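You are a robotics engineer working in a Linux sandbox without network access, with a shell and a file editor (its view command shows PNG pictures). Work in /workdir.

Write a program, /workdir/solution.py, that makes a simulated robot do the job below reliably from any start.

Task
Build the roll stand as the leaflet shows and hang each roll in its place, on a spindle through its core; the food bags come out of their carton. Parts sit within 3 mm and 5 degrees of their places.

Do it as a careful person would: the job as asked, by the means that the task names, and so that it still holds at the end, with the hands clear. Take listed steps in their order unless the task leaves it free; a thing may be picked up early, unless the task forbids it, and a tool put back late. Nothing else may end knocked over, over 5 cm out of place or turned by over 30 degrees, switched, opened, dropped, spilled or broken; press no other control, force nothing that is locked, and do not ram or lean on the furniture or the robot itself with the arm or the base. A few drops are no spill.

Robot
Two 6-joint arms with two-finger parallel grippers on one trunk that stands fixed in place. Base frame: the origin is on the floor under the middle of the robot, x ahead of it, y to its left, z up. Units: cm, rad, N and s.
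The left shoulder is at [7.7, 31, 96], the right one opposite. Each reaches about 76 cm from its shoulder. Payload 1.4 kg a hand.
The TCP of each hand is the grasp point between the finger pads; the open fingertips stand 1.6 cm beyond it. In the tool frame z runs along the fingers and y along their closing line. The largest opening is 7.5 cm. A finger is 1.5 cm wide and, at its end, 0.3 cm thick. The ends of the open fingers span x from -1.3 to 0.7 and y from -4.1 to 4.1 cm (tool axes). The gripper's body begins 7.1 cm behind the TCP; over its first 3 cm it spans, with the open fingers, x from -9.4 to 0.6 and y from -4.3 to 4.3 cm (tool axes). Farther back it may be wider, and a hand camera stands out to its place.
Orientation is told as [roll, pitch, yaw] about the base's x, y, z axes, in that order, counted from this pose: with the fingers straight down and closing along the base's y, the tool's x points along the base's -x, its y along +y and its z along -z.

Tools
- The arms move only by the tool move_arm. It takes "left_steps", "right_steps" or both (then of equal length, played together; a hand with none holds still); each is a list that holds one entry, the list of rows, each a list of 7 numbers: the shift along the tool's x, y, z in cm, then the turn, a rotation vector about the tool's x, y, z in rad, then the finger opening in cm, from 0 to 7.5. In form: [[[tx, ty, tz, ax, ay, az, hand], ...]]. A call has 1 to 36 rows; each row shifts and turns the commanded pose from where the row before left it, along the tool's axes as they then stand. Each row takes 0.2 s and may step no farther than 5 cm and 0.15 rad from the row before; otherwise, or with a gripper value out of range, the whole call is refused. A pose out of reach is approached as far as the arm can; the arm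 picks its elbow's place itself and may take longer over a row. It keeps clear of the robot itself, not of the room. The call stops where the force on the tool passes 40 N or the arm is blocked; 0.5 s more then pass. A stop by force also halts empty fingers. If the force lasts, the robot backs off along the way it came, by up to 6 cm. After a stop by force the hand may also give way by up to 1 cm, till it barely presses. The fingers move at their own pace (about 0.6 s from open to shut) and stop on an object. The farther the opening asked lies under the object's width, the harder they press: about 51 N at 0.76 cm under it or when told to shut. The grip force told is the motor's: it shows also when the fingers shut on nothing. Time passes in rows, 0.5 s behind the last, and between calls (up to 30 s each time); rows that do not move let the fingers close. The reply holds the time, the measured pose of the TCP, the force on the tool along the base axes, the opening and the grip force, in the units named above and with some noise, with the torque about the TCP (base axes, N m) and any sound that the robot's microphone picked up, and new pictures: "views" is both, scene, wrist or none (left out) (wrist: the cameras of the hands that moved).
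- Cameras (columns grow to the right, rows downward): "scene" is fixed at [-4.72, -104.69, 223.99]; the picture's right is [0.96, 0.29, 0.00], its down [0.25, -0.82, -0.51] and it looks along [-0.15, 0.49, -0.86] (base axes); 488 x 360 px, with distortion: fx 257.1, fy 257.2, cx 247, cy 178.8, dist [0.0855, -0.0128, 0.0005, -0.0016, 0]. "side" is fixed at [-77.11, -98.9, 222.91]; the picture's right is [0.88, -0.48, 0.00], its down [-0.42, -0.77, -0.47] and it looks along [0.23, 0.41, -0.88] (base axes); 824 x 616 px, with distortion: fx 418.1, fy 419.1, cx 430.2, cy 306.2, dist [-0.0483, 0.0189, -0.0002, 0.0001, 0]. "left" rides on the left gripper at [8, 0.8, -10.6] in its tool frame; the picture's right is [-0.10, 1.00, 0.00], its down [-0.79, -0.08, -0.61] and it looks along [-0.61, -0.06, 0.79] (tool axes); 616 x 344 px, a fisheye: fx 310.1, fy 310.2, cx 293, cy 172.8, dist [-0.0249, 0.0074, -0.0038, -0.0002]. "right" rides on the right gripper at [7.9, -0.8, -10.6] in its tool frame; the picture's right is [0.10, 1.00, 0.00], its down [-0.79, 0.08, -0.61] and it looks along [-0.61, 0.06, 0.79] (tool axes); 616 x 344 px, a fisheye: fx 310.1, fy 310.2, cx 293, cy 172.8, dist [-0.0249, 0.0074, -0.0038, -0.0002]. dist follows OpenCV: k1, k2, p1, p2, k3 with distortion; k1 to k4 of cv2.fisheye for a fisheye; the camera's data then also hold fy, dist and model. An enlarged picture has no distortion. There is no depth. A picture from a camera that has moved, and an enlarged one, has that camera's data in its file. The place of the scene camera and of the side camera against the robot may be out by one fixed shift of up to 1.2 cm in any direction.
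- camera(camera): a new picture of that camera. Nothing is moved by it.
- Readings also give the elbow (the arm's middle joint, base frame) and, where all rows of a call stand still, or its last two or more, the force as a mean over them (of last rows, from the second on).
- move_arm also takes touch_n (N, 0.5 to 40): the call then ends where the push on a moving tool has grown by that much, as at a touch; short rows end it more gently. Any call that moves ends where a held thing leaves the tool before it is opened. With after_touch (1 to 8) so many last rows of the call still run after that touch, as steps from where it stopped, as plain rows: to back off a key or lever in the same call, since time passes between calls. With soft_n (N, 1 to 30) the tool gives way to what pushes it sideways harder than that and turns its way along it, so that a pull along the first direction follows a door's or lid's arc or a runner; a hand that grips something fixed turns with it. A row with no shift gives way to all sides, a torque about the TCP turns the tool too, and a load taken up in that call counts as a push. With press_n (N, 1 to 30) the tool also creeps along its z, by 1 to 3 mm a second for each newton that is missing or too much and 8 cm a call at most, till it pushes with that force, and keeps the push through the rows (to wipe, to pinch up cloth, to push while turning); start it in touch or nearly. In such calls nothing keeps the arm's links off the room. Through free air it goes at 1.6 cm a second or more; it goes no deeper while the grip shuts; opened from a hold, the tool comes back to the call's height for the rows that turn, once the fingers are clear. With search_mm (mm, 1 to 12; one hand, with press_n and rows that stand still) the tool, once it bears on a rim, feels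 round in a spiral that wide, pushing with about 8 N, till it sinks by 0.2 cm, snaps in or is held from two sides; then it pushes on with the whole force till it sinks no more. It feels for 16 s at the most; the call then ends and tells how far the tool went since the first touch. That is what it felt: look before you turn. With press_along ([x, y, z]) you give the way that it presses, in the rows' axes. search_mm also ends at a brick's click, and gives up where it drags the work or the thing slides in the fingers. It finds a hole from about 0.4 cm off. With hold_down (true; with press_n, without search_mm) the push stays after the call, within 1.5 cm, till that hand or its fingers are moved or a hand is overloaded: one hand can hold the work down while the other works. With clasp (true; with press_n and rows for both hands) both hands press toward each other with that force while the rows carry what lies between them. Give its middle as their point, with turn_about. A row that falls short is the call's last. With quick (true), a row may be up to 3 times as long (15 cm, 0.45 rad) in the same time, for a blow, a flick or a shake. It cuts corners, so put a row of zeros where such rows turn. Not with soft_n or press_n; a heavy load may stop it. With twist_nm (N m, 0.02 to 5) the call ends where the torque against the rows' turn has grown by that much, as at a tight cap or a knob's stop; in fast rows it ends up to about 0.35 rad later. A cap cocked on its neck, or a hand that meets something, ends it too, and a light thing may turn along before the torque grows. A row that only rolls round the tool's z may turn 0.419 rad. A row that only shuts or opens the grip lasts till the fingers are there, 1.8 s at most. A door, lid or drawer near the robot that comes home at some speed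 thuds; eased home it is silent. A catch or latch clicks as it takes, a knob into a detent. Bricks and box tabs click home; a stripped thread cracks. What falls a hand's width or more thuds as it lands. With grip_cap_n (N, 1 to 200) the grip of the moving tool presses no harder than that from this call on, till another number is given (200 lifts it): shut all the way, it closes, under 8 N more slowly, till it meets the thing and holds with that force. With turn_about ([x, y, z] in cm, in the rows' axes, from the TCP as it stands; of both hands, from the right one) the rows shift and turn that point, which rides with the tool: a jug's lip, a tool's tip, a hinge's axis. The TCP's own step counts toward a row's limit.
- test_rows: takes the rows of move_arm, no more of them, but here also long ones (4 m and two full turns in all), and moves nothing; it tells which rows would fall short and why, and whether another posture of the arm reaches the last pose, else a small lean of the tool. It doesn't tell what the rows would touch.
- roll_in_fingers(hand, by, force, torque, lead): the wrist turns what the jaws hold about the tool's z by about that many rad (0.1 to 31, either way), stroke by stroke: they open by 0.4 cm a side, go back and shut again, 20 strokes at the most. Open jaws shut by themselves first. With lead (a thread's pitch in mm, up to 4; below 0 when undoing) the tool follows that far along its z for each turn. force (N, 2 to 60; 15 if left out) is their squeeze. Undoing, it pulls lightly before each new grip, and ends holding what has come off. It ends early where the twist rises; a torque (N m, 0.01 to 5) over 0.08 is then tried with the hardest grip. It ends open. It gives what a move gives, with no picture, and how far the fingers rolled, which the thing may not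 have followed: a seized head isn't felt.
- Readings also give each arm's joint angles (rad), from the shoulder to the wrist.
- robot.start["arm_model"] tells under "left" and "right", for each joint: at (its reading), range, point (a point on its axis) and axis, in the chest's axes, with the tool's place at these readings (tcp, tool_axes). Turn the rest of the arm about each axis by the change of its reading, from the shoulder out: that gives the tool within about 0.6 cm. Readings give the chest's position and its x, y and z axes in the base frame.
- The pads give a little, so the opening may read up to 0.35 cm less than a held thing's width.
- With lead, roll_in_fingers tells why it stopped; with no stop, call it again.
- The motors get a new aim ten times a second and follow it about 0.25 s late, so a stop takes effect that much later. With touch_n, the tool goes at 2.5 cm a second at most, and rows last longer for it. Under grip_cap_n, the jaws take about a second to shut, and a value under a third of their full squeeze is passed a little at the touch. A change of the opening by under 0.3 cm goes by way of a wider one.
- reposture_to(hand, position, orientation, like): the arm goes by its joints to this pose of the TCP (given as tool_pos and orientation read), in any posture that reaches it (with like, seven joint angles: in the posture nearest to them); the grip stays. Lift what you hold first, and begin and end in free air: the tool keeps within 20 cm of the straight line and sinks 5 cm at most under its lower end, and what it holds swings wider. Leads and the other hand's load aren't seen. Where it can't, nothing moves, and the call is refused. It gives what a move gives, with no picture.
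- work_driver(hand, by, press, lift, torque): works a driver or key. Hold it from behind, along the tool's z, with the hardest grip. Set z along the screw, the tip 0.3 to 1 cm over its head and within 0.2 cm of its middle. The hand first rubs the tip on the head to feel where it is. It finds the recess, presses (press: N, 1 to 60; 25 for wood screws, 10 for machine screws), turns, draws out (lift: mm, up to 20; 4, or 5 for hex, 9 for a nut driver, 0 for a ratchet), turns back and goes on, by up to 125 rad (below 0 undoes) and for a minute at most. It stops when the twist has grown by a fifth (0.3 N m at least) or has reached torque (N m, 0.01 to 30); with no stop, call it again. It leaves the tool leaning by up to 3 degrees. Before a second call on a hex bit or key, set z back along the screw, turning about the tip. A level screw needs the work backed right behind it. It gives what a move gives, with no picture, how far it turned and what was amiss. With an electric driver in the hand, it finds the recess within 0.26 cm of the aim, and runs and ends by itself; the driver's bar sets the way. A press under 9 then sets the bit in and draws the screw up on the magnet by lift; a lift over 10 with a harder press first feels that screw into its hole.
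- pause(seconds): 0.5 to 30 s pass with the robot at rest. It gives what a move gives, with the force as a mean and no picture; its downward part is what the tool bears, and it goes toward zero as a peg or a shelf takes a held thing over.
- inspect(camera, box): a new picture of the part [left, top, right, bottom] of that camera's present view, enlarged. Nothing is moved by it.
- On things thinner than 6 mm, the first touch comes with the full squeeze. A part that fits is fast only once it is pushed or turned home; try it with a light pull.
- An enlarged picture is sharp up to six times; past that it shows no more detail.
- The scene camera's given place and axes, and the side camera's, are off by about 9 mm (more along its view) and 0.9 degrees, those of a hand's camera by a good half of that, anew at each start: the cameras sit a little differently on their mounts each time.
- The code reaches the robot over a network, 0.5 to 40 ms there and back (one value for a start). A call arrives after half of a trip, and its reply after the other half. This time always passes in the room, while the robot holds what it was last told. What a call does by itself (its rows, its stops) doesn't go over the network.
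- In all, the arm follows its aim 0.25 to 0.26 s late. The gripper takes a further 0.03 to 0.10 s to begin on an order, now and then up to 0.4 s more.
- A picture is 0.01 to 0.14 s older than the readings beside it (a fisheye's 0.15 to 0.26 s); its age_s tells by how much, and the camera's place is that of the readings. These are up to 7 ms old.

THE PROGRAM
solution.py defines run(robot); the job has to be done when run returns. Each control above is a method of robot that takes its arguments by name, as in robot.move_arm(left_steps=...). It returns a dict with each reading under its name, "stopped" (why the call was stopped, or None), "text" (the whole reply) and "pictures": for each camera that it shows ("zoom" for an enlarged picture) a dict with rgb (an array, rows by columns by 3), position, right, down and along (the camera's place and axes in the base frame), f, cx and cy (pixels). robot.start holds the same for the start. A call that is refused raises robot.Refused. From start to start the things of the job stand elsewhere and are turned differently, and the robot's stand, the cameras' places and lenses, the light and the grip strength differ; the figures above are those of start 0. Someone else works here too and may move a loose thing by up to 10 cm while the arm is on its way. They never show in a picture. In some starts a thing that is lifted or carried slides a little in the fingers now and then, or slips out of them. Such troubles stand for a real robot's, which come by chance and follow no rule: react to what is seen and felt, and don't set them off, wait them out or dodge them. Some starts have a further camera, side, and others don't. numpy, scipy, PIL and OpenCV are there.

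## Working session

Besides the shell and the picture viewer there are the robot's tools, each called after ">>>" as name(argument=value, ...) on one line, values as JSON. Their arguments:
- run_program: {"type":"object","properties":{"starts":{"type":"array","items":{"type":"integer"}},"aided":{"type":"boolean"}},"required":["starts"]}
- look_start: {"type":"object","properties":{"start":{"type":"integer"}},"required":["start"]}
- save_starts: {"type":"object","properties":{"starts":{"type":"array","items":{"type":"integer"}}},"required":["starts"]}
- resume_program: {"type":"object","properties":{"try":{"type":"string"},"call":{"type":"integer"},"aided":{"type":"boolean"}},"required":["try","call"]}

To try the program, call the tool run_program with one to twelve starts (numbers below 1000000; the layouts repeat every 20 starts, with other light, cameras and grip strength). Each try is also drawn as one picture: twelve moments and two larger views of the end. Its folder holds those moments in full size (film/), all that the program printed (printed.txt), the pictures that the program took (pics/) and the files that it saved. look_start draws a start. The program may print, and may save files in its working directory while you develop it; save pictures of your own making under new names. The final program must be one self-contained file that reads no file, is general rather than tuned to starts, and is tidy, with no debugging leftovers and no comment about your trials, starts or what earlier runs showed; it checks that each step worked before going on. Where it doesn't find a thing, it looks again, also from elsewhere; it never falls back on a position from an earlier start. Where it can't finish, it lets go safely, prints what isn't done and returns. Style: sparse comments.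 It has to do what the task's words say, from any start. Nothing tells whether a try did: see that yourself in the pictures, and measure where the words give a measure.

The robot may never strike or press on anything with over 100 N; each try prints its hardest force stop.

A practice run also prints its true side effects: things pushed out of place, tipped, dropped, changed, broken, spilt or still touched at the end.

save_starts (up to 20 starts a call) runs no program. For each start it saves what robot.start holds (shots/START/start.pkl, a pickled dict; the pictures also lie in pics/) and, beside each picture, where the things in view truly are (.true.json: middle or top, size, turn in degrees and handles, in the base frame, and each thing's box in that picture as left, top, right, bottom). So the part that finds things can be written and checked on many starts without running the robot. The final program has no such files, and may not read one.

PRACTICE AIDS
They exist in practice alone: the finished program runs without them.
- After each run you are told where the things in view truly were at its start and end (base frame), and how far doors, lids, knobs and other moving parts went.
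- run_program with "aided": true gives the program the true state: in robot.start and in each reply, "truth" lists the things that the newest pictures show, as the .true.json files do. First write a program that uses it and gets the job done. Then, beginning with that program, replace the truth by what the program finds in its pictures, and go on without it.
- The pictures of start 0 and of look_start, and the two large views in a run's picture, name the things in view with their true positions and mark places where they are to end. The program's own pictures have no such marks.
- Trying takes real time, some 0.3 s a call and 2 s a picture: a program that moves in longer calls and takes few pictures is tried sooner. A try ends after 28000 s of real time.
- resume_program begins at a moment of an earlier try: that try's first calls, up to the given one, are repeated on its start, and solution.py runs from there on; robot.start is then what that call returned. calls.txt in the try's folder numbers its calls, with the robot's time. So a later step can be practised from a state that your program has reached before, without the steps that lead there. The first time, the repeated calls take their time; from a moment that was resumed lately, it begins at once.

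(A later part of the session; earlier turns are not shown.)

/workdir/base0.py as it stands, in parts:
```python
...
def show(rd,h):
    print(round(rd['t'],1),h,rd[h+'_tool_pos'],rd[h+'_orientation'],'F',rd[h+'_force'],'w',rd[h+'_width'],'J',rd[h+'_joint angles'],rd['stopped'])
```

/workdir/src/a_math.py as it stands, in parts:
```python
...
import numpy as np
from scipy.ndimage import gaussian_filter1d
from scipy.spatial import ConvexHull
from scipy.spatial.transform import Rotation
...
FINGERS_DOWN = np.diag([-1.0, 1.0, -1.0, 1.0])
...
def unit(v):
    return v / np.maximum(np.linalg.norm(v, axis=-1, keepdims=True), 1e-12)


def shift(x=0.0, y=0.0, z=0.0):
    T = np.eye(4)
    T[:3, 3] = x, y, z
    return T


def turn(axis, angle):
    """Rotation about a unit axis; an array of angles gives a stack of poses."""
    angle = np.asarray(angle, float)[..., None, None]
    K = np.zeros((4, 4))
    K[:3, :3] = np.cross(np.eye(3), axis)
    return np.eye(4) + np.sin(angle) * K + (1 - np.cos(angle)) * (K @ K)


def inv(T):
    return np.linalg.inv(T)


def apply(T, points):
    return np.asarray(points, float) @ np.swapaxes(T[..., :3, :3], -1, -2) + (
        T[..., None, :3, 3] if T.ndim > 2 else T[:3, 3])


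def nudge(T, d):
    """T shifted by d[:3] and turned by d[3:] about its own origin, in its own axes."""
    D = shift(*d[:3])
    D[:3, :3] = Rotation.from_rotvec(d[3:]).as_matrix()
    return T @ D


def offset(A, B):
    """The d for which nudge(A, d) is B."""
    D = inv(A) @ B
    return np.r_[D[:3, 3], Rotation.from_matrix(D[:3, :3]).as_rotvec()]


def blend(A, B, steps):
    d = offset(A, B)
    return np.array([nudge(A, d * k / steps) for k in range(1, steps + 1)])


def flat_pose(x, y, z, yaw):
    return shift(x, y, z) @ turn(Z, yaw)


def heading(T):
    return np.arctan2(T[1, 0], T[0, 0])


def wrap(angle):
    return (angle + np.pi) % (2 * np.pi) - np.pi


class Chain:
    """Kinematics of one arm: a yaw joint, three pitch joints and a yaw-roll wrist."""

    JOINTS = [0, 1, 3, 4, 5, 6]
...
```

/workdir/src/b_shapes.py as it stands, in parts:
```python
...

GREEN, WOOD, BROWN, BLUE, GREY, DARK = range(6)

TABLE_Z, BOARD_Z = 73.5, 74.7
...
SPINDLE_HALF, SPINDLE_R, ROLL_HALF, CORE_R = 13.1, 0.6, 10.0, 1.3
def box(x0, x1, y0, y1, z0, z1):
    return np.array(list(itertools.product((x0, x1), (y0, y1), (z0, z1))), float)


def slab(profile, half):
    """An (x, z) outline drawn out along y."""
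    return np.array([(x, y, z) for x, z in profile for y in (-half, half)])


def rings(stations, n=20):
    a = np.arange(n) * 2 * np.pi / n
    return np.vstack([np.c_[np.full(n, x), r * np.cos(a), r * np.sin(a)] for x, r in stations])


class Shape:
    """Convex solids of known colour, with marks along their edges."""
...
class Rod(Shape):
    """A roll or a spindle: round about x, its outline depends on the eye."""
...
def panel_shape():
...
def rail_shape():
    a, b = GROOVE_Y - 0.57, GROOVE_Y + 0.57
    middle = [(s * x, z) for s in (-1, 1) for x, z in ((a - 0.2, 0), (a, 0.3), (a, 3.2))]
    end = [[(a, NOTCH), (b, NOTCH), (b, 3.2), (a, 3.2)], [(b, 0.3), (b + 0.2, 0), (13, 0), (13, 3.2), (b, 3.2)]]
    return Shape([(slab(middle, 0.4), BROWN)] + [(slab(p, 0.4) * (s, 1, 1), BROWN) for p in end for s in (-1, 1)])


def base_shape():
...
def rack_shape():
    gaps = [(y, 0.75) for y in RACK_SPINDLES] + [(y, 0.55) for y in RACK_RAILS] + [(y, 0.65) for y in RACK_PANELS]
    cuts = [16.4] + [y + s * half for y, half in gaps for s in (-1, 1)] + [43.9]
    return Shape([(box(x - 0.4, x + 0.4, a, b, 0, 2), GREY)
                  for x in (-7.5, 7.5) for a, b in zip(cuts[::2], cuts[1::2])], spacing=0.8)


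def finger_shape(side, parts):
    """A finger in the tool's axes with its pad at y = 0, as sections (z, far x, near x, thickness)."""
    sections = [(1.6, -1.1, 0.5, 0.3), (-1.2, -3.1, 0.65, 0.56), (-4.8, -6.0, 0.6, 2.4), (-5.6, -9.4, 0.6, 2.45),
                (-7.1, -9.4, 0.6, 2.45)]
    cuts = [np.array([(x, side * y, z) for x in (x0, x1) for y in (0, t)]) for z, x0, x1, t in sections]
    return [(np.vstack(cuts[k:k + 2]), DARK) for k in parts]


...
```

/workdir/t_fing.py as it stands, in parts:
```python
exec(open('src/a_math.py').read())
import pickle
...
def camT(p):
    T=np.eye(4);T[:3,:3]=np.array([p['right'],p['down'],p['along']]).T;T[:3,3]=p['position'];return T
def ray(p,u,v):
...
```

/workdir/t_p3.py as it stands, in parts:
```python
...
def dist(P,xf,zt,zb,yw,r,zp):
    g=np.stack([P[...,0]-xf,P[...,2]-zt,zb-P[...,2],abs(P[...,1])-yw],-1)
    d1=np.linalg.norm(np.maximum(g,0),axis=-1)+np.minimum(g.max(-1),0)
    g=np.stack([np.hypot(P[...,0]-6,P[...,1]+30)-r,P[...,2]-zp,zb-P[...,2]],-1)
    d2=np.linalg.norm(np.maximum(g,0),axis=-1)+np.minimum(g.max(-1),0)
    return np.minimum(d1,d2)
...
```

View /workdir/v/a.png

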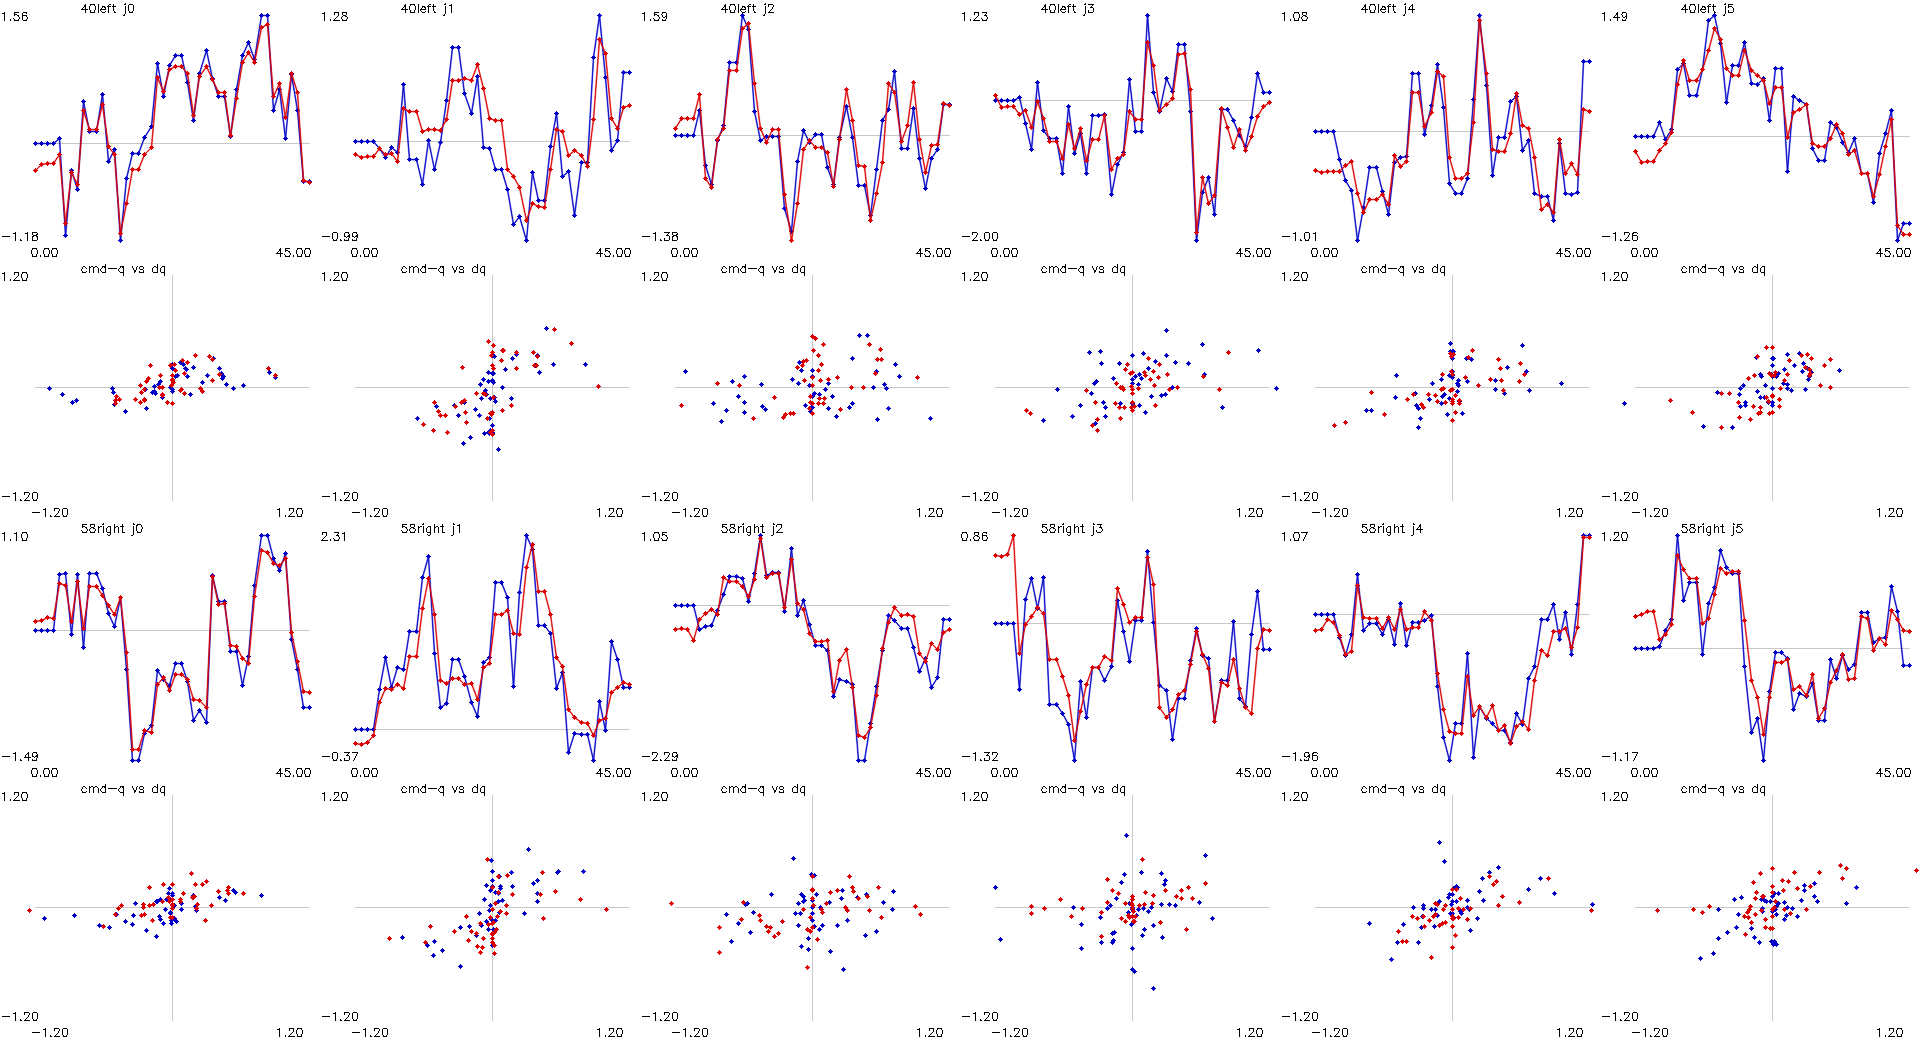

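```bash
cd /workdir && python3 - <<'EOF'
import re
p='src/a_math.py';s=open(p).read()
s=s.replace('''def shift(x=0.0, y=0.0, z=0.0):
    T = np.eye(4)
    T[:3, 3] = x, y, z
    return T
''','''def shift(x=0.0, y=0.0, z=0.0):
    """A translation; arrays give a stack of poses."""
    xyz = np.stack(np.broadcast_arrays(x, y, z), -1)
    T = np.tile(np.eye(4), xyz.shape[:-1] + (1, 1))
    T[..., :3, 3] = xyz
    return T


def along(v):
    return shift(*np.moveaxis(np.asarray(v, float), -1, 0))
''')
s=s.replace('''"""Rotation about a unit axis; an array of angles gives a stack of poses."""''','''"""A rotation about a unit axis; an array of angles gives a stack of poses."""''')
s=s[:s.index('def nudge')]+'''def nudge(T, d):
    """T shifted by d[:3] and turned by d[3:] about its own origin, in its own axes."""
    d = np.asarray(d, float)
    D = along(d[..., :3])
    D[..., :3, :3] = Rotation.from_rotvec(d[..., 3:].reshape(-1, 3)).as_matrix().reshape(D[..., :3, :3].shape)
    return T @ D


def offset(A, B):
    """The d for which nudge(A, d) is B."""
    D = inv(A) @ B
    spin = Rotation.from_matrix(D[..., :3, :3].reshape(-1, 3, 3)).as_rotvec()
    return np.concatenate([D[..., :3, 3], spin.reshape(D[..., :3, 3].shape)], -1)


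def apart(A, B, lever=15.0):
    """About how far a point at the lever's end goes from one pose to the other."""
    d = offset(A, B)
    return np.linalg.norm(d[..., :3], axis=-1) + lever * np.linalg.norm(d[..., 3:], axis=-1)


def line(*poses, step=1.0):
    """Poses along straight lines through the given ones."""
    legs = [nudge(A, np.linspace(0, 1, int(apart(A, B) / step) + 2)[1:, None] * offset(A, B))
            for A, B in zip(poses, poses[1:])]
    return np.concatenate([poses[0][None]] + legs)


def raised(T, height):
    return shift(z=height) @ T


'''+s[s.index('def flat_pose'):]
s=s.replace('return np.arctan2(T[1, 0], T[0, 0])','return np.arctan2(T[..., 1, 0], T[..., 0, 0])')
s=s.replace('from scipy.spatial import ConvexHull','from scipy.sparse.csgraph import dijkstra\nfrom scipy.spatial import ConvexHull\nfrom scipy.spatial.distance import cdist')
open(p,'w').write(s)

p='src/b_shapes.py';s=open(p).read()
s=s.replace('GREEN, WOOD, BROWN, BLUE, GREY, DARK = range(6)','GREEN, WOOD, BROWN, BLUE, GREY, DARK, OTHER = range(7)')
s=s[:s.index('def finger_shape')]+'''def finger_shape(side):
    """A finger in the tool's axes with its pad at y = 0, from sections (z, far x, thickness)."""
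    sections = [(1.6, -0.87, 0.27), (0.6, -1.84, 0.48), (-1.2, -2.93, 0.8), (-4.8, -6.0, 2.35), (-5.6, -9.4, 2.45),
                (-7.1, -9.4, 2.45)]
    cuts = [np.array([(x, side * y, z) for x in (far, 0.45) for y in (0.02, thick)]) for z, far, thick in sections]
    shape = Shape([(np.vstack(pair), DARK) for pair in zip(cuts, cuts[1:])], spacing=0.15)
    shape.edge_marks = shape.edge_marks[shape.edge_marks[:, 2] > -3.8]
    return shape


def upright(radius, x, y, z0, z1):
    return rings([(z0, radius), (z1, radius)], 12)[:, [1, 2, 0]] + (x, y, 0)


def plain(colour, *solids, spacing=9.0):
    """A shape that is in the way, but whose edges are not looked for."""
    return Shape([(points, colour) for points in solids], marked=False, spacing=spacing)


BASE, PANEL, RAIL, RACK = base_shape(), panel_shape(), rail_shape(), rack_shape()
SPINDLE = Rod(SPINDLE_HALF, SPINDLE_R, BROWN, taper=0.55)
ROLLS = {"silver": Rod(ROLL_HALF, 1.75, GREY), "brown": Rod(ROLL_HALF, 2.15, BROWN),
         "blue": Rod(ROLL_HALF, 1.8, BLUE), "white": Rod(ROLL_HALF, 2.0, GREY)}
CARTON = Shape([(box(-10.75, 10.25, -2.7, 2.7, 0, 5.2), GREY)])
FLAP = plain(GREY, slab([(-10.75, 5.2), (-6.2, 7.2), (-6.2, 5.2)], 2.7), spacing=1.0)
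BOARD = Shape([(box(-17.5, 38.5, -45, 45, -1.2, 0), GREEN)], spacing=1.2)
LEAFLET = plain(GREY, slab([(18.6, 0), (38, 0), (38, 26.5)], 21) + (0, -22, 0))
TABLE = plain(GREY, box(-25, 48, -66, 60, -5, TABLE_Z - BOARD_Z))
WALL = plain(OTHER, box(-60, 60, 60, 70, -5, 90))
TRUNK = plain(DARK, box(-16, 16, -44, 44, 79, 85.5), upright(6, 6, 30, 85, 101), upright(6, 6, -30, 85, 101),
              upright(4, -3, 0, 85, 160))
FINGERS = {side: finger_shape(side) for side in (-1, 1)}
PALM = plain(DARK, box(-9.4, 0.6, -4.4, 4.4, -10.1, -5.9), upright(3.3, -4.4, 0, -21, -10.1), spacing=1.0)
CAMERA = plain(DARK, box(6.5, 10.5, -2.6, 2.6, -13.8, -9.6), box(-1, 8, -1.5, 1.5, -16, -12.5), spacing=1.0)


class Part:
    """A shape with its place in the room, or in the axes of the hand or part that holds it."""

    def __init__(self, name, shape, place, holder=None):
        self.name, self.shape, self.place, self.holder = name, shape, place, holder

    @property
    def pose(self):
        return self.place if self.holder is None else self.holder.pose @ self.place

    def put(self, pose, holder=None):
        self.holder, self.place = holder, pose if holder is None else inv(holder.pose) @ pose

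    def rides(self, other):
        """Whether this part goes along when the other part or hand moves."""
        return self is other or (self.holder is not None and self.holder.rides(other))
'''
open(p,'w').write(s)
EOF
cat > src/c_vision.py <<'EOF'


# ---------------------------------------------------------------- seeing

# log(R/G) and log(B/G) of each colour: its middle, the half-length of its streak and its width.
CHROMA = {GREEN: ((-0.28, -0.135), (0.07, 0.04), 0.07), WOOD: ((0.25, -0.53), (0.08, -0.22), 0.065),
          BROWN: ((0.39, -0.46), (0.08, -0.2), 0.075), BLUE: ((-0.27, 0.2), (0.08, -0.04), 0.08),
          GREY: ((0.0, -0.05), (0.01, -0.11), 0.07)}
# How well a colour seen (columns) stands for a colour expected (rows).
AKIN = np.array([[1, 0.02, 0.02, 0.1, 0.2, 0.5], [0.02, 1, 0.6, 0.02, 0.06, 0.3], [0.02, 0.6, 1, 0.02, 0.1, 0.4],
                 [0.1, 0.02, 0.02, 1, 0.3, 0.2], [0.25, 0.1, 0.1, 0.3, 1, 0.6], [0.2, 0.2, 0.2, 0.2, 0.8, 1],
                 [0.8, 0.6, 0.6, 0.8, 0.8, 0.8]], np.float32)


def camera_pose(picture):
    T = along(picture["position"])
    T[:3, :3] = Rotation.from_matrix(np.array([picture[k] for k in ("right", "down", "along")]).T).as_matrix()
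    return T


def sample(image, uv):
    """The image's values at any array of pixel positions."""
    if image.ndim > 2 and image.shape[2] > 4:
        return np.concatenate([sample(image[..., :4].copy(), uv), sample(image[..., 4:].copy(), uv)], -1)
    flat = np.asarray(uv, np.float32).reshape(-1, 2)
    padded = np.zeros((-(-max(len(flat), 1) // 1024) * 1024, 2), np.float32)
    padded[:len(flat)] = flat
    out = cv2.remap(image, padded.reshape(-1, 1024, 2), None, cv2.INTER_LINEAR, borderMode=cv2.BORDER_REPLICATE)
    return out.reshape(len(padded), -1)[:len(flat)].reshape(uv.shape[:-1] + image.shape[2:])


class View:
    """One picture from a hand's camera, whole or enlarged."""

    def __init__(self, picture, camera):
        self.camera, self.blockers = camera, []
        self.dist = picture["dist"] if picture.get("model") == "fisheye" else None
        self.focal = np.array([picture["f"], picture.get("fy", picture["f"])])
        self.centre = np.array([picture["cx"], picture["cy"]]) - 0.5
        self.rgb = cv2.GaussianBlur(picture["rgb"].astype(np.float32), (0, 0), 0.7)
        self.size = np.array(self.rgb.shape[1::-1])
        self.colours = self.classify()
        self.akin = self.colours @ AKIN.T

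    def classify(self):
        rgb = self.rgb + 4
        chroma = np.log(rgb[..., [0, 2]] / rgb[..., 1:2])
        blur = (2.0 / rgb[..., 1]) ** 2
        odds = []
        for middle, streak, width in CHROMA.values():
            d, streak = chroma - np.float32(middle), np.float32(streak)
            d = d - np.clip(d @ streak / (streak @ streak), -1, 1)[..., None] * streak
            odds.append((1 + (d ** 2).sum(-1) / (4 * (width ** 2 + blur))) ** -4)
        odds = np.stack(odds, -1)
        dark = np.clip((42 - self.rgb.max(-1, keepdims=True)) / 24, 0, 1)
        dark = dark * np.maximum(odds[..., GREY:] / odds.sum(-1, keepdims=True), dark ** 2)
        return np.concatenate([odds / odds.sum(-1, keepdims=True) * (1 - dark), dark], -1).astype(np.float32)

    @property
    def pose(self):
        return self.camera.pose

    def freeze(self, moving):
        """Keeps the view good after the hands have gone on."""
        self.camera = Part("camera", None, self.pose)
        self.blockers = [Part(part.name, part.shape, part.pose) for part in moving]
        return self

    def warp(self, angle):
        a2 = angle ** 2
        return angle * (1 + a2 * (self.dist[0] + a2 * (self.dist[1] + a2 * (self.dist[2] + a2 * self.dist[3]))))

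    def pixels(self, p):
        """Where points, given in the camera's axes, show."""
        if self.dist is None:
            return self.centre + self.focal * p[..., :2] / np.maximum(p[..., 2:], 1e-3)
        r = np.maximum(np.hypot(p[..., :1], p[..., 1:2]), 1e-9)
        return self.centre + self.focal * p[..., :2] * self.warp(np.minimum(np.arctan2(r, p[..., 2:]), 1.4)) / r

    def rays(self, uv):
        m = (uv - self.centre) / self.focal
        if self.dist is None:
            return unit(np.concatenate([m, np.ones_like(m[..., :1])], -1))
        table = np.linspace(0, 1.4, 200)
        angle = np.interp(np.linalg.norm(m, axis=-1, keepdims=True), self.warp(table), table)
        return np.concatenate([unit(m) * np.sin(angle), np.cos(angle)], -1)

    def shows(self, p, margin=4):
        uv = self.pixels(p)
        return ((uv >= margin) & (uv < self.size - 1 - margin)).all(-1) & (unit(p)[..., 2] > 0.48)

    def grid(self, step):
        """Pixel positions all over the picture."""
        return np.stack(np.meshgrid(*(np.arange(step / 2 - 0.5, n, step) for n in self.size)), -1)


def cast(eye, rays, parts):
    """For rays from a camera at pose eye: the distance, part, colour and normal of what each meets."""
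    depth, which = np.full(len(rays), np.inf), np.full(len(rays), -1)
    colour, normal = np.full(len(rays), OTHER), np.tile(Z, (len(rays), 1))
    for k, part in enumerate(parts):
        pose = part.pose
        M = inv(pose) @ eye
        index, t, c, n = part.shape.cast(M[:3, 3], rays @ M[:3, :3].T)
        nearer = t < depth[index]
        index = index[nearer]
        depth[index], which[index], colour[index], normal[index] = t[nearer], k, c[nearer], n[nearer] @ pose[:3, :3].T
    return depth, which, colour, normal


def in_sight(eye, points, parts):
    """Which points, given in the camera's axes, nothing hides."""
    return cast(eye, unit(points), parts)[0] > np.linalg.norm(points, axis=1) - 1.0


def outline(view, parts, wanted):
    """The marks of the wanted parts that should show as clean edges, and what lies to each side of them."""
    eye, found, parts = view.pose, [], parts + view.blockers
    for k, part in enumerate(parts):
        if part in wanted:
            M = inv(eye) @ part.pose
            points, tangents = part.shape.marks(inv(M)[:3, 3])
            found.append(np.c_[apply(M, points), tangents @ M[:3, :3].T, np.full(len(points), k), tangents[:, 0]])
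    found = np.vstack(found)
    found = found[view.shows(found[:, :3], 6)]
    p, owner = found[:, :3], found[:, 6].astype(int)
    uv = view.pixels(p)
    slope = np.stack([view.pixels(p + 1e-3 * axis) - uv for axis in np.eye(3)], -1) * 1e3
    normal = unit(np.einsum("nij,nj->ni", slope, found[:, 3:6])) @ [[0, 1], [-1, 0]]
    cells = np.c_[(uv / 4).round(), (2 * np.abs(normal[:, 0])).round(), owner]
    rays = view.rays(uv[:, None] + normal[:, None] * np.array([-3.2, -0.9, 0.9, 3.2])[:, None])
    depth, which, colour, facing = (a.reshape(len(p), 4, *a.shape[1:]) for a in cast(eye, rays.reshape(-1, 3), parts))
    far = np.linalg.norm(p, axis=1)[:, None]
    own = (which[:, 1:3] == owner[:, None]) & (np.abs(depth[:, 1:3] - far) < 0.6 + far * 0.015)
    keep = own.any(1) & (depth[:, 1:3] > far - 0.8 - far * 0.015).all(1)
    keep &= (colour[:, 0] == colour[:, 1]) & (colour[:, 2] == colour[:, 3])
    keep &= ((colour != DARK) | (which == owner[:, None])).all(1) & (colour != DARK).any(1)
    alike = np.einsum("nkd,nkd->nk", facing[:, :3], facing[:, 1:])
    round_side = np.array([isinstance(part.shape, Rod) for part in parts] + [False])[which[:, 1:3]]
    crease = ((alike[:, [0, 2]] > 0.95) | round_side).all(1) & ((alike[:, 1] < 0.8) | (which[:, 1] != which[:, 2]))
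    keep = np.flatnonzero(keep & ((colour[:, 1] != colour[:, 2]) | crease))
    keep = keep[np.unique(cells[keep], axis=0, return_index=True)[1]]
    lit = np.where(round_side.any(1), 0, facing[:, 2, 2] - facing[:, 1, 2])
    lit = np.where((colour == DARK).any(1), np.where(colour[:, 1] == DARK, 1, -1), lit)
    pull = np.einsum("ni,nij->nj", normal, slope) @ eye[:3, :3].T
    return dict(point=apply(eye, p[keep]), pull=pull[keep], uv=uv[keep], normal=normal[keep], owner=owner[keep],
                sides=colour[keep, 1:3], lit=lit[keep], across=np.abs(found[keep, 7]) < 0.5)


def edges_near(view, marks, reach, count=4):
    """For each mark, the offsets (px) of the likeliest edges along its normal, and their merits."""
    steps = np.arange(-reach - 4, reach + 4.1, 0.5)
    uv = marks["uv"][:, None] + marks["normal"][:, None] * steps[:, None]
    beside = marks["normal"][:, None, ::-1] * (1.2, -1.2)
    rgb = sum(sample(view.rgb, uv + k * beside) for k in (-1, 0, 1)) / 3
    rise = gaussian_filter1d(rgb, 1.2, axis=1, order=1) * 2
    light = rise.mean(-1)
    tint = np.linalg.norm(rise - light[..., None], axis=-1)
    rows = np.arange(len(uv))
    differ = ((marks["sides"][:, 0] != marks["sides"][:, 1]) & (marks["sides"].max(1) < DARK))[:, None]
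    strength = np.hypot(light * np.where(differ, 0.45, 1), tint * np.where(differ, 2, 1))
    akin = sample(view.akin, uv)
    before, after = akin[rows, :, marks["sides"][:, 0]], akin[rows, :, marks["sides"][:, 1]]
    match = np.roll(before, 5, 1) * np.roll(after, -5, 1)
    swapped = np.roll(before, -5, 1) * np.roll(after, 5, 1)
    same = np.maximum(np.roll(before * after, 5, 1), np.roll(before * after, -5, 1))
    match = np.where(differ, np.maximum(match - 0.6 * np.maximum(swapped, same), 0.15 * match), 0.6 * match)
    match *= np.where(~differ & (light * marks["lit"][:, None] < 0) & (abs(marks["lit"]) > 0.4)[:, None], 0.3, 1)
    contrast = strength / (rgb.mean(-1) + 25)
    left, right = np.roll(strength, 1, 1), np.roll(strength, -1, 1)
    merit = match * contrast ** 2 / (contrast ** 2 + 0.025 ** 2) * ((strength > left) & (strength >= right))
    merit[:, np.abs(steps) > reach] = 0
    place = steps + 0.25 * np.clip((right - left) / np.maximum(2 * strength - left - right, 1e-6), -1, 1)
    best = np.argsort(-merit * np.exp(-0.5 * (steps / reach) ** 2), axis=1)[:, :count]
    return place[rows[:, None], best], merit[rows[:, None], best]


def spread(*sigmas):
    """A covariance from the shifts' sigmas (cm) and the turns' (degrees)."""
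    return np.diag(np.r_[sigmas[:3], np.radians(sigmas[3:])] ** 2)


def carried(cov, T):
    """A covariance of nudges to some frame, told for the frame that lies at T in it."""
    R = T[:3, :3].T
    A = np.block([[R, -R @ np.cross(np.eye(3), T[:3, 3])], [np.zeros((3, 3)), R]])
    return A @ cov @ A.T


class Fit:
    """Moves hands and parts, each within its covariance, till their edges lie on those in the views."""

    def __init__(self, views, parts, wanted, doubts):
        self.views, self.parts, self.wanted = views, parts, wanted
        self.movers = list(doubts)
        self.origins = [m.place.copy() for m in self.movers]
        self.root = block_diag(*[np.linalg.cholesky(cov + 1e-10 * np.eye(6)) for cov in doubts.values()])
        self.state, self.cov = np.zeros(len(self.root)), np.eye(len(self.root))
        self.information = np.eye(len(self.root))
        self.random = np.random.default_rng(0)
        for width, starts in ((2.2, 24), (1.6, 6), (1.0, 0), (0.7, 0)):
            if not self.measure(width):
                break
            self.step(width, starts)

    def measure(self, width):
        rows = []
        for number, view in enumerate(self.views):
            marks = outline(view, self.parts, self.wanted)
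            if not len(marks["uv"]):
                continue
            J = np.zeros((len(marks["uv"]), len(self.state)))
            for k, mover in enumerate(self.movers):
                moved = np.array([part.rides(mover) for part in self.parts])[marks["owner"]]
                pose = mover.pose
                pull = marks["pull"] @ pose[:3, :3] * (moved - float(view.camera.rides(mover)))[:, None]
                J[:, 6 * k:6 * k + 6] = np.c_[pull, np.cross(apply(inv(pose), marks["point"]), pull)]
            J = J @ self.root
            doubt = np.sqrt(((J @ self.cov) * J).sum(1))
            reach = int(np.clip(3 * np.percentile(doubt, 97) + 2.5 * width, 4, 45))
            found = edges_near(view, marks, reach, 3 if reach < 10 else 6)
            place, merit = (np.pad(a, ((0, 0), (0, 6 - a.shape[1]))) for a in found)
            noise = np.hypot(0.6, 0.025 * np.linalg.norm(marks["pull"], axis=1))
            rows.append((J, place, merit, noise, marks["owner"], np.full(len(J), number), marks["across"],
                         marks["sides"][:, 0] != marks["sides"][:, 1]))
        self.owner = np.zeros(0, int)
        if rows:
            self.J, place, self.merit, self.noise, self.owner, self.view, self.across, self.bold = (
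                np.concatenate(a) for a in zip(*rows))
            self.place = place + (self.J @ self.state)[:, None]
            # Parts with few marks count for more, so that each is fitted in its own right.
            self.weight = np.minimum(1.0, 120 / np.bincount(self.owner)[self.owner]) ** 0.5
        return bool(rows)

    def settle(self, state, widths):
        """Expectation-maximisation from a state; returns its score, the state and its information."""
        for width in widths:
            sigma = self.noise * width / 0.6
            miss = self.place - (self.J @ state)[:, None]
            odds = self.merit * np.exp(-0.5 * (miss / sigma[:, None]) ** 2)
            total = odds.sum(1) + 0.08
            weight = self.weight * (1 - 0.08 / total) / (2.0 * sigma) ** 2
            mean = (odds * miss).sum(1) / np.maximum(total - 0.08, 1e-9)
            information = np.eye(len(state)) + self.J.T @ (weight[:, None] * self.J)
            state = state + np.linalg.solve(information, self.J.T @ (weight * mean) - state)
        return 0.25 * self.weight @ np.log(total / 0.08) - 0.5 * state @ state, state, information

    def step(self, width, starts):
        root = np.linalg.cholesky(self.cov)
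        doubt = np.percentile(np.linalg.norm(self.J @ root, axis=1), 90)
        widths = np.geomspace(max(width, 0.6 * doubt), width, 5)
        tries = [self.settle(self.state, np.r_[widths, width]), self.settle(self.state, [width] * 4)]
        if doubt > 1.2 * width:
            for _ in range(starts):
                tries.append(self.settle(self.state + 1.2 * root @ self.random.normal(size=len(root)), widths[1:]))
        for k in range(0, len(root), 6):
            for _ in range(starts // 4):
                kick = np.zeros(len(root))
                kick[k:k + 6] = 1.3 * self.random.normal(size=6)
                tries.append(self.settle(max(tries, key=lambda t: t[0])[1] + root @ kick, [2 * width, width, width]))
        _, self.state, self.information = max(tries, key=lambda t: t[0])
        self.cov = np.linalg.inv(self.information) * 4 + (self.cov * 0.08 if starts else 0)
        for mover, origin, d in zip(self.movers, self.origins, (self.root @ self.state).reshape(-1, 6)):
            mover.place = nudge(origin, d)

    def undo(self, mover):
        mover.place = self.origins[self.movers.index(mover)]

    def support(self, parts, view=None, across=False):
        """How many marks of these parts were looked for, and the share of them that lie on an edge."""
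        mine = np.isin(self.owner, [self.parts.index(p) for p in parts])
        if mine.any():
            mine &= (self.across | (not across)) & (view is None or self.view == self.views.index(view))
        if not mine.any():
            return 0, 0.0
        miss = np.abs(self.place - (self.J @ self.state)[:, None])
        hit = ((miss < 2 * self.noise[:, None]) & (self.merit > 0.06)).any(1)
        weight = np.where(self.bold, 1.0, 0.3)[mine]
        return int(mine.sum()), float(weight @ hit[mine] / weight.sum())

    def doubt(self, mover):
        """The covariance left, in the mover's own axes."""
        rows = self.root[6 * self.movers.index(mover):][:6]
        return rows @ np.linalg.solve(self.information, rows.T)
EOF
sed -i 's/^from scipy.ndimage import gaussian_filter1d/from scipy.linalg import block_diag\nfrom scipy.ndimage import gaussian_filter1d/' src/a_math.py
cat > src/d_hand.py <<'EOF'


# ---------------------------------------------------------------- hands

OPEN = 7.5
ARM_RADIUS = 4.5


class Hand:
    """An arm with its gripper and camera. Its true pose is its reading plus errors learnt from the pictures."""

    FRICTION = np.radians([0.12, 0.28, 0.16, 0.14, 0.14, 0.14])
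    # Sigmas of the joints' offsets, their sag, the tool's offset, the shoulder's, and a rest that holds only nearby.
    ERRORS = np.r_[np.radians([0.6, 0.7, 0.8, 2.2, 2.2, 1.5, 0, 0.7, 0.7, 1.5, 2, 1]),
                   [0.3] * 3, [0.01] * 3, [0.7] * 3, [0.012] * 3, [0.09] * 3, [0.003] * 3]

    def __init__(self, name, start):
        self.name, self.side = name, 1 if name == "left" else -1
        self.chain = Chain(start["arm_model"][name], np.array(start["chest position"]))
        self.mean, self.cov = np.zeros(30), np.eye(30)
        self.fingers = [Part("finger", FINGERS[side], np.eye(4), self) for side in (-1, 1)]
        self.body = self.fingers + [Part("palm", PALM, np.eye(4), self), Part("camera", CAMERA, np.eye(4), self)]
        self.held, self.opening, self.lag = None, OPEN, np.zeros(6)
        self.read(start)
        self.command, self.seen_at = self.reading, self.q
        picture = start["pictures"][name]
        self.camera = Part("camera", None, inv(self.reading) @ camera_pose(picture), self)
        self.lens = View(picture, self.camera)

    def read(self, reply):
        self.reading = along(reply[self.name + "_tool_pos"])
        self.reading[:3, :3] = Rotation.from_euler("xyz", reply[self.name + "_orientation"]).as_matrix()
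        self.reading = self.reading @ FINGERS_DOWN
        self.q = self.chain.solve(self.reading)[0]
        self.width, self.force = reply[self.name + "_width"], np.array(reply[self.name + "_force"])
        for finger, side in zip(self.fingers, (-1, 1)):
            finger.place = shift(y=side * max(self.width, 0) / 2)
        self.seen_at = getattr(self, "seen_at", self.q)
        self.place = self.pose_at(self.q)

    @property
    def pose(self):
        return self.place

    def rides(self, other):
        return self is other

    def nearness(self, q):
        return np.exp(-np.linalg.norm(q - self.seen_at, axis=-1) / 0.6)

    def slopes(self, q):
        """How each unknown error moves the tool at these joint angles, in the tool's axes."""
        T, points, axes = self.chain.joints(q)
        R, tcp = T[..., :3, :3], T[..., None, :3, 3]
        joints = np.concatenate([np.cross(axes, tcp - points) @ R, axes @ R], -1)
        load = (axes * np.cross((tcp + points[..., 5:, :]) / 2 - points, -Z)).sum(-1, keepdims=True) / 40
        shoulder = np.block([[R, 0 * R], [np.cross(np.eye(3), tcp - points[..., :1, :]) @ R, R]])
        tool = np.broadcast_to(np.eye(6), joints.shape)
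        rest = tool * self.nearness(q)[..., None, None]
        return np.concatenate([joints, joints * load, tool, shoulder, rest], -2) * self.ERRORS[:, None]

    def pose_at(self, q):
        return nudge(self.chain.pose(q), self.mean @ self.slopes(q))

    def solve(self, T):
        """Joint angles that truly bring the tool to these poses, and the room left to the limits."""
        q, room = self.chain.solve(T)
        for _ in range(2):
            q, room = self.chain.solve(T @ inv(nudge(np.eye(4), self.mean @ self.slopes(q))))
        return q, room

    def reaches(self, *poses):
        """The least room over stacks of poses, element by element."""
        return np.min([self.solve(T)[1] for T in np.broadcast_arrays(*poses)], axis=0)

    def doubt(self):
        """The covariance of the tool's true pose, before a look."""
        keep = np.r_[np.ones(24), np.full(6, 0.9 * self.nearness(self.q))]
        self.mean, self.cov = self.mean * keep, self.cov * np.outer(keep, keep) + np.diag(1 - keep ** 2)
        self.seen_at = self.q
        self.place = self.pose_at(self.q)
        A = self.slopes(self.q)
        return A.T @ self.cov @ A

    def learn(self, cov):
        """Takes in that a look has put the tool at self.place, with this covariance."""
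        A = self.slopes(self.q)
        before = A.T @ self.cov @ A
        gain = self.cov @ A @ inv(before)
        self.mean = self.mean + gain @ offset(self.pose_at(self.q), self.place)
        self.cov = self.cov - gain @ (before - cov) @ gain.T

    def bones(self, q):
        """Points along the arm's links."""
        points = self.chain.joints(q)[1]
        shares = np.linspace(0.2, 1, 5)[:, None]
        links = [points[..., k:k + 1, :] * (1 - shares) + points[..., k + 1:k + 2, :] * shares for k in (1, 2)]
        return np.concatenate(links + [points[..., 4:, :]], -2)

    def skin(self, opening):
        """Points all over the gripper, in the tool's axes."""
        fingers = [FINGERS[side].skin + (0, side * opening / 2, 0) for side in (-1, 1)]
        return np.vstack(fingers + [PALM.skin, CAMERA.skin])

    def rows(self, path, pace):
        """The poses to command along a path of joint angles, with friction and lag allowed for."""
        poses = self.chain.pose(path)
        steps = offset(poses[:-1], poses[1:])
        cost = np.maximum(np.linalg.norm(steps[:, :3], axis=1), 27 * np.linalg.norm(steps[:, 3:], axis=1)) / pace
        way = np.r_[0, np.cumsum(cost)]
        share = np.linspace(0, 1, int(1.25 * way[-1]) + 3)
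        eased = way[-1] * (share - np.sin(2 * np.pi * share) / (8 * np.pi))
        q = np.stack([np.interp(eased, way, joint) for joint in path.T], -1)
        going = q[1:] - q[np.maximum(np.arange(len(q) - 1) - 2, 0)]
        return self.chain.pose(q[1:] + self.lag + self.FRICTION * np.clip(going / np.radians(0.08), -1, 1))
EOF
python3 - <<'EOF'
import numpy as np
print(np.cross(np.eye(3),[1,2,3])@[.3,.1,.7],np.cross([1,2,3],[.3,.1,.7]))
EOF
```

```text
[ 1.1  0.2 -0.5] [ 1.1  0.2 -0.5]
```

```bash
cd /workdir && ls -la . src
```

```text
.:
total 296
drwxr-xr-x  8 agent agent   4096 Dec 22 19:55 .
drwxr-xr-x 22 root  root    4096 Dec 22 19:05 ..
-rw-r--r--  1 agent agent    766 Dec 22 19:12 base0.py
-rw-r--r--  1 agent agent 142996 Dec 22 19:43 calfit.pkl
-rw-r--r--  1 agent agent   1877 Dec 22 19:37 dev.py
-rw-r--r--  1 agent agent    889 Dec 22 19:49 fing.pkl
-rw-r--r--  1 agent agent   1882 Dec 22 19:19 kin.py
-rw-r--r--  1 agent agent    809 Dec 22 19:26 lay.py
-rw-r--r--  1 agent agent   2638 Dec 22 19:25 meas.py
-rw-r--r--  1 agent agent    814 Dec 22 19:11 mont.py
drwxr-xr-x  2 agent agent   4096 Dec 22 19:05 pics
-rw-r--r--  1 agent agent    941 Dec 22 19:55 plot.py
-rw-r--r--  1 agent agent   1178 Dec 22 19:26 reach.py
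drwxr-xr-x 17 agent agent   4096 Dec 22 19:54 runs
drwxr-xr-x 22 agent agent   4096 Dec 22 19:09 shots
-rw-r--r--  1 agent agent   6218 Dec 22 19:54 solution.py
drwxr-xr-x  2 agent agent   4096 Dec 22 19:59 src
drwxr-xr-x  3 agent agent   4096 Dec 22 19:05 start0
-rw-r--r--  1 agent agent   2102 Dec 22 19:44 t_base.py
-rw-r--r--  1 agent agent    925 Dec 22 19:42 t_cal.py
-rw-r--r--  1 agent agent    728 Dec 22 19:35 t_col.py
-rw-r--r--  1 agent agent   2184 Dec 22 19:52 t_err.py
-rw-r--r--  1 agent agent    775 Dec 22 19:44 t_f2.py
-rw-r--r--  1 agent agent    872 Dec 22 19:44 t_f3.py
-rw-r--r--  1 agent agent   4099 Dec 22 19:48 t_f4.py
-rw-r--r--  1 agent agent   1578 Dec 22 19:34 t_fing.py
-rw-r--r--  1 agent agent    673 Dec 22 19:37 t_fit.py
-rw-r--r--  1 agent agent    608 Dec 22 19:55 t_fr.py
-rw-r--r--  1 agent agent    443 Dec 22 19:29 t_kin.py
-rw-r--r--  1 agent agent    497 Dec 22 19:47 t_p.py
-rw-r--r--  1 agent agent    710 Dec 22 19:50 t_p2.py
-rw-r--r--  1 agent agent   1194 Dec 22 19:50 t_p3.py
-rw-r--r--  1 agent agent    843 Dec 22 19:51 t_plat.py
-rw-r--r--  1 agent agent    686 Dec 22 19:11 tab.py
-rw-r--r--  1 agent agent    863 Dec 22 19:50 tab2.py
drwxr-xr-x  2 agent agent   4096 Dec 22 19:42 v
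-rw-r--r--  1 agent agent    390 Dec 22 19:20 zm.py

src:
total 52
drwxr-xr-x 2 agent agent  4096 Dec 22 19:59 .
drwxr-xr-x 8 agent agent  4096 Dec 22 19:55 ..
-rw-r--r-- 1 agent agent  5844 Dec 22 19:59 a_math.py
-rw-r--r-- 1 agent agent 10020 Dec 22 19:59 b_shapes.py
-rw-r--r-- 1 agent agent 15478 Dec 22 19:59 c_vision.py
-rw-r--r-- 1 agent agent  5640 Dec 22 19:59 d_hand.py
```

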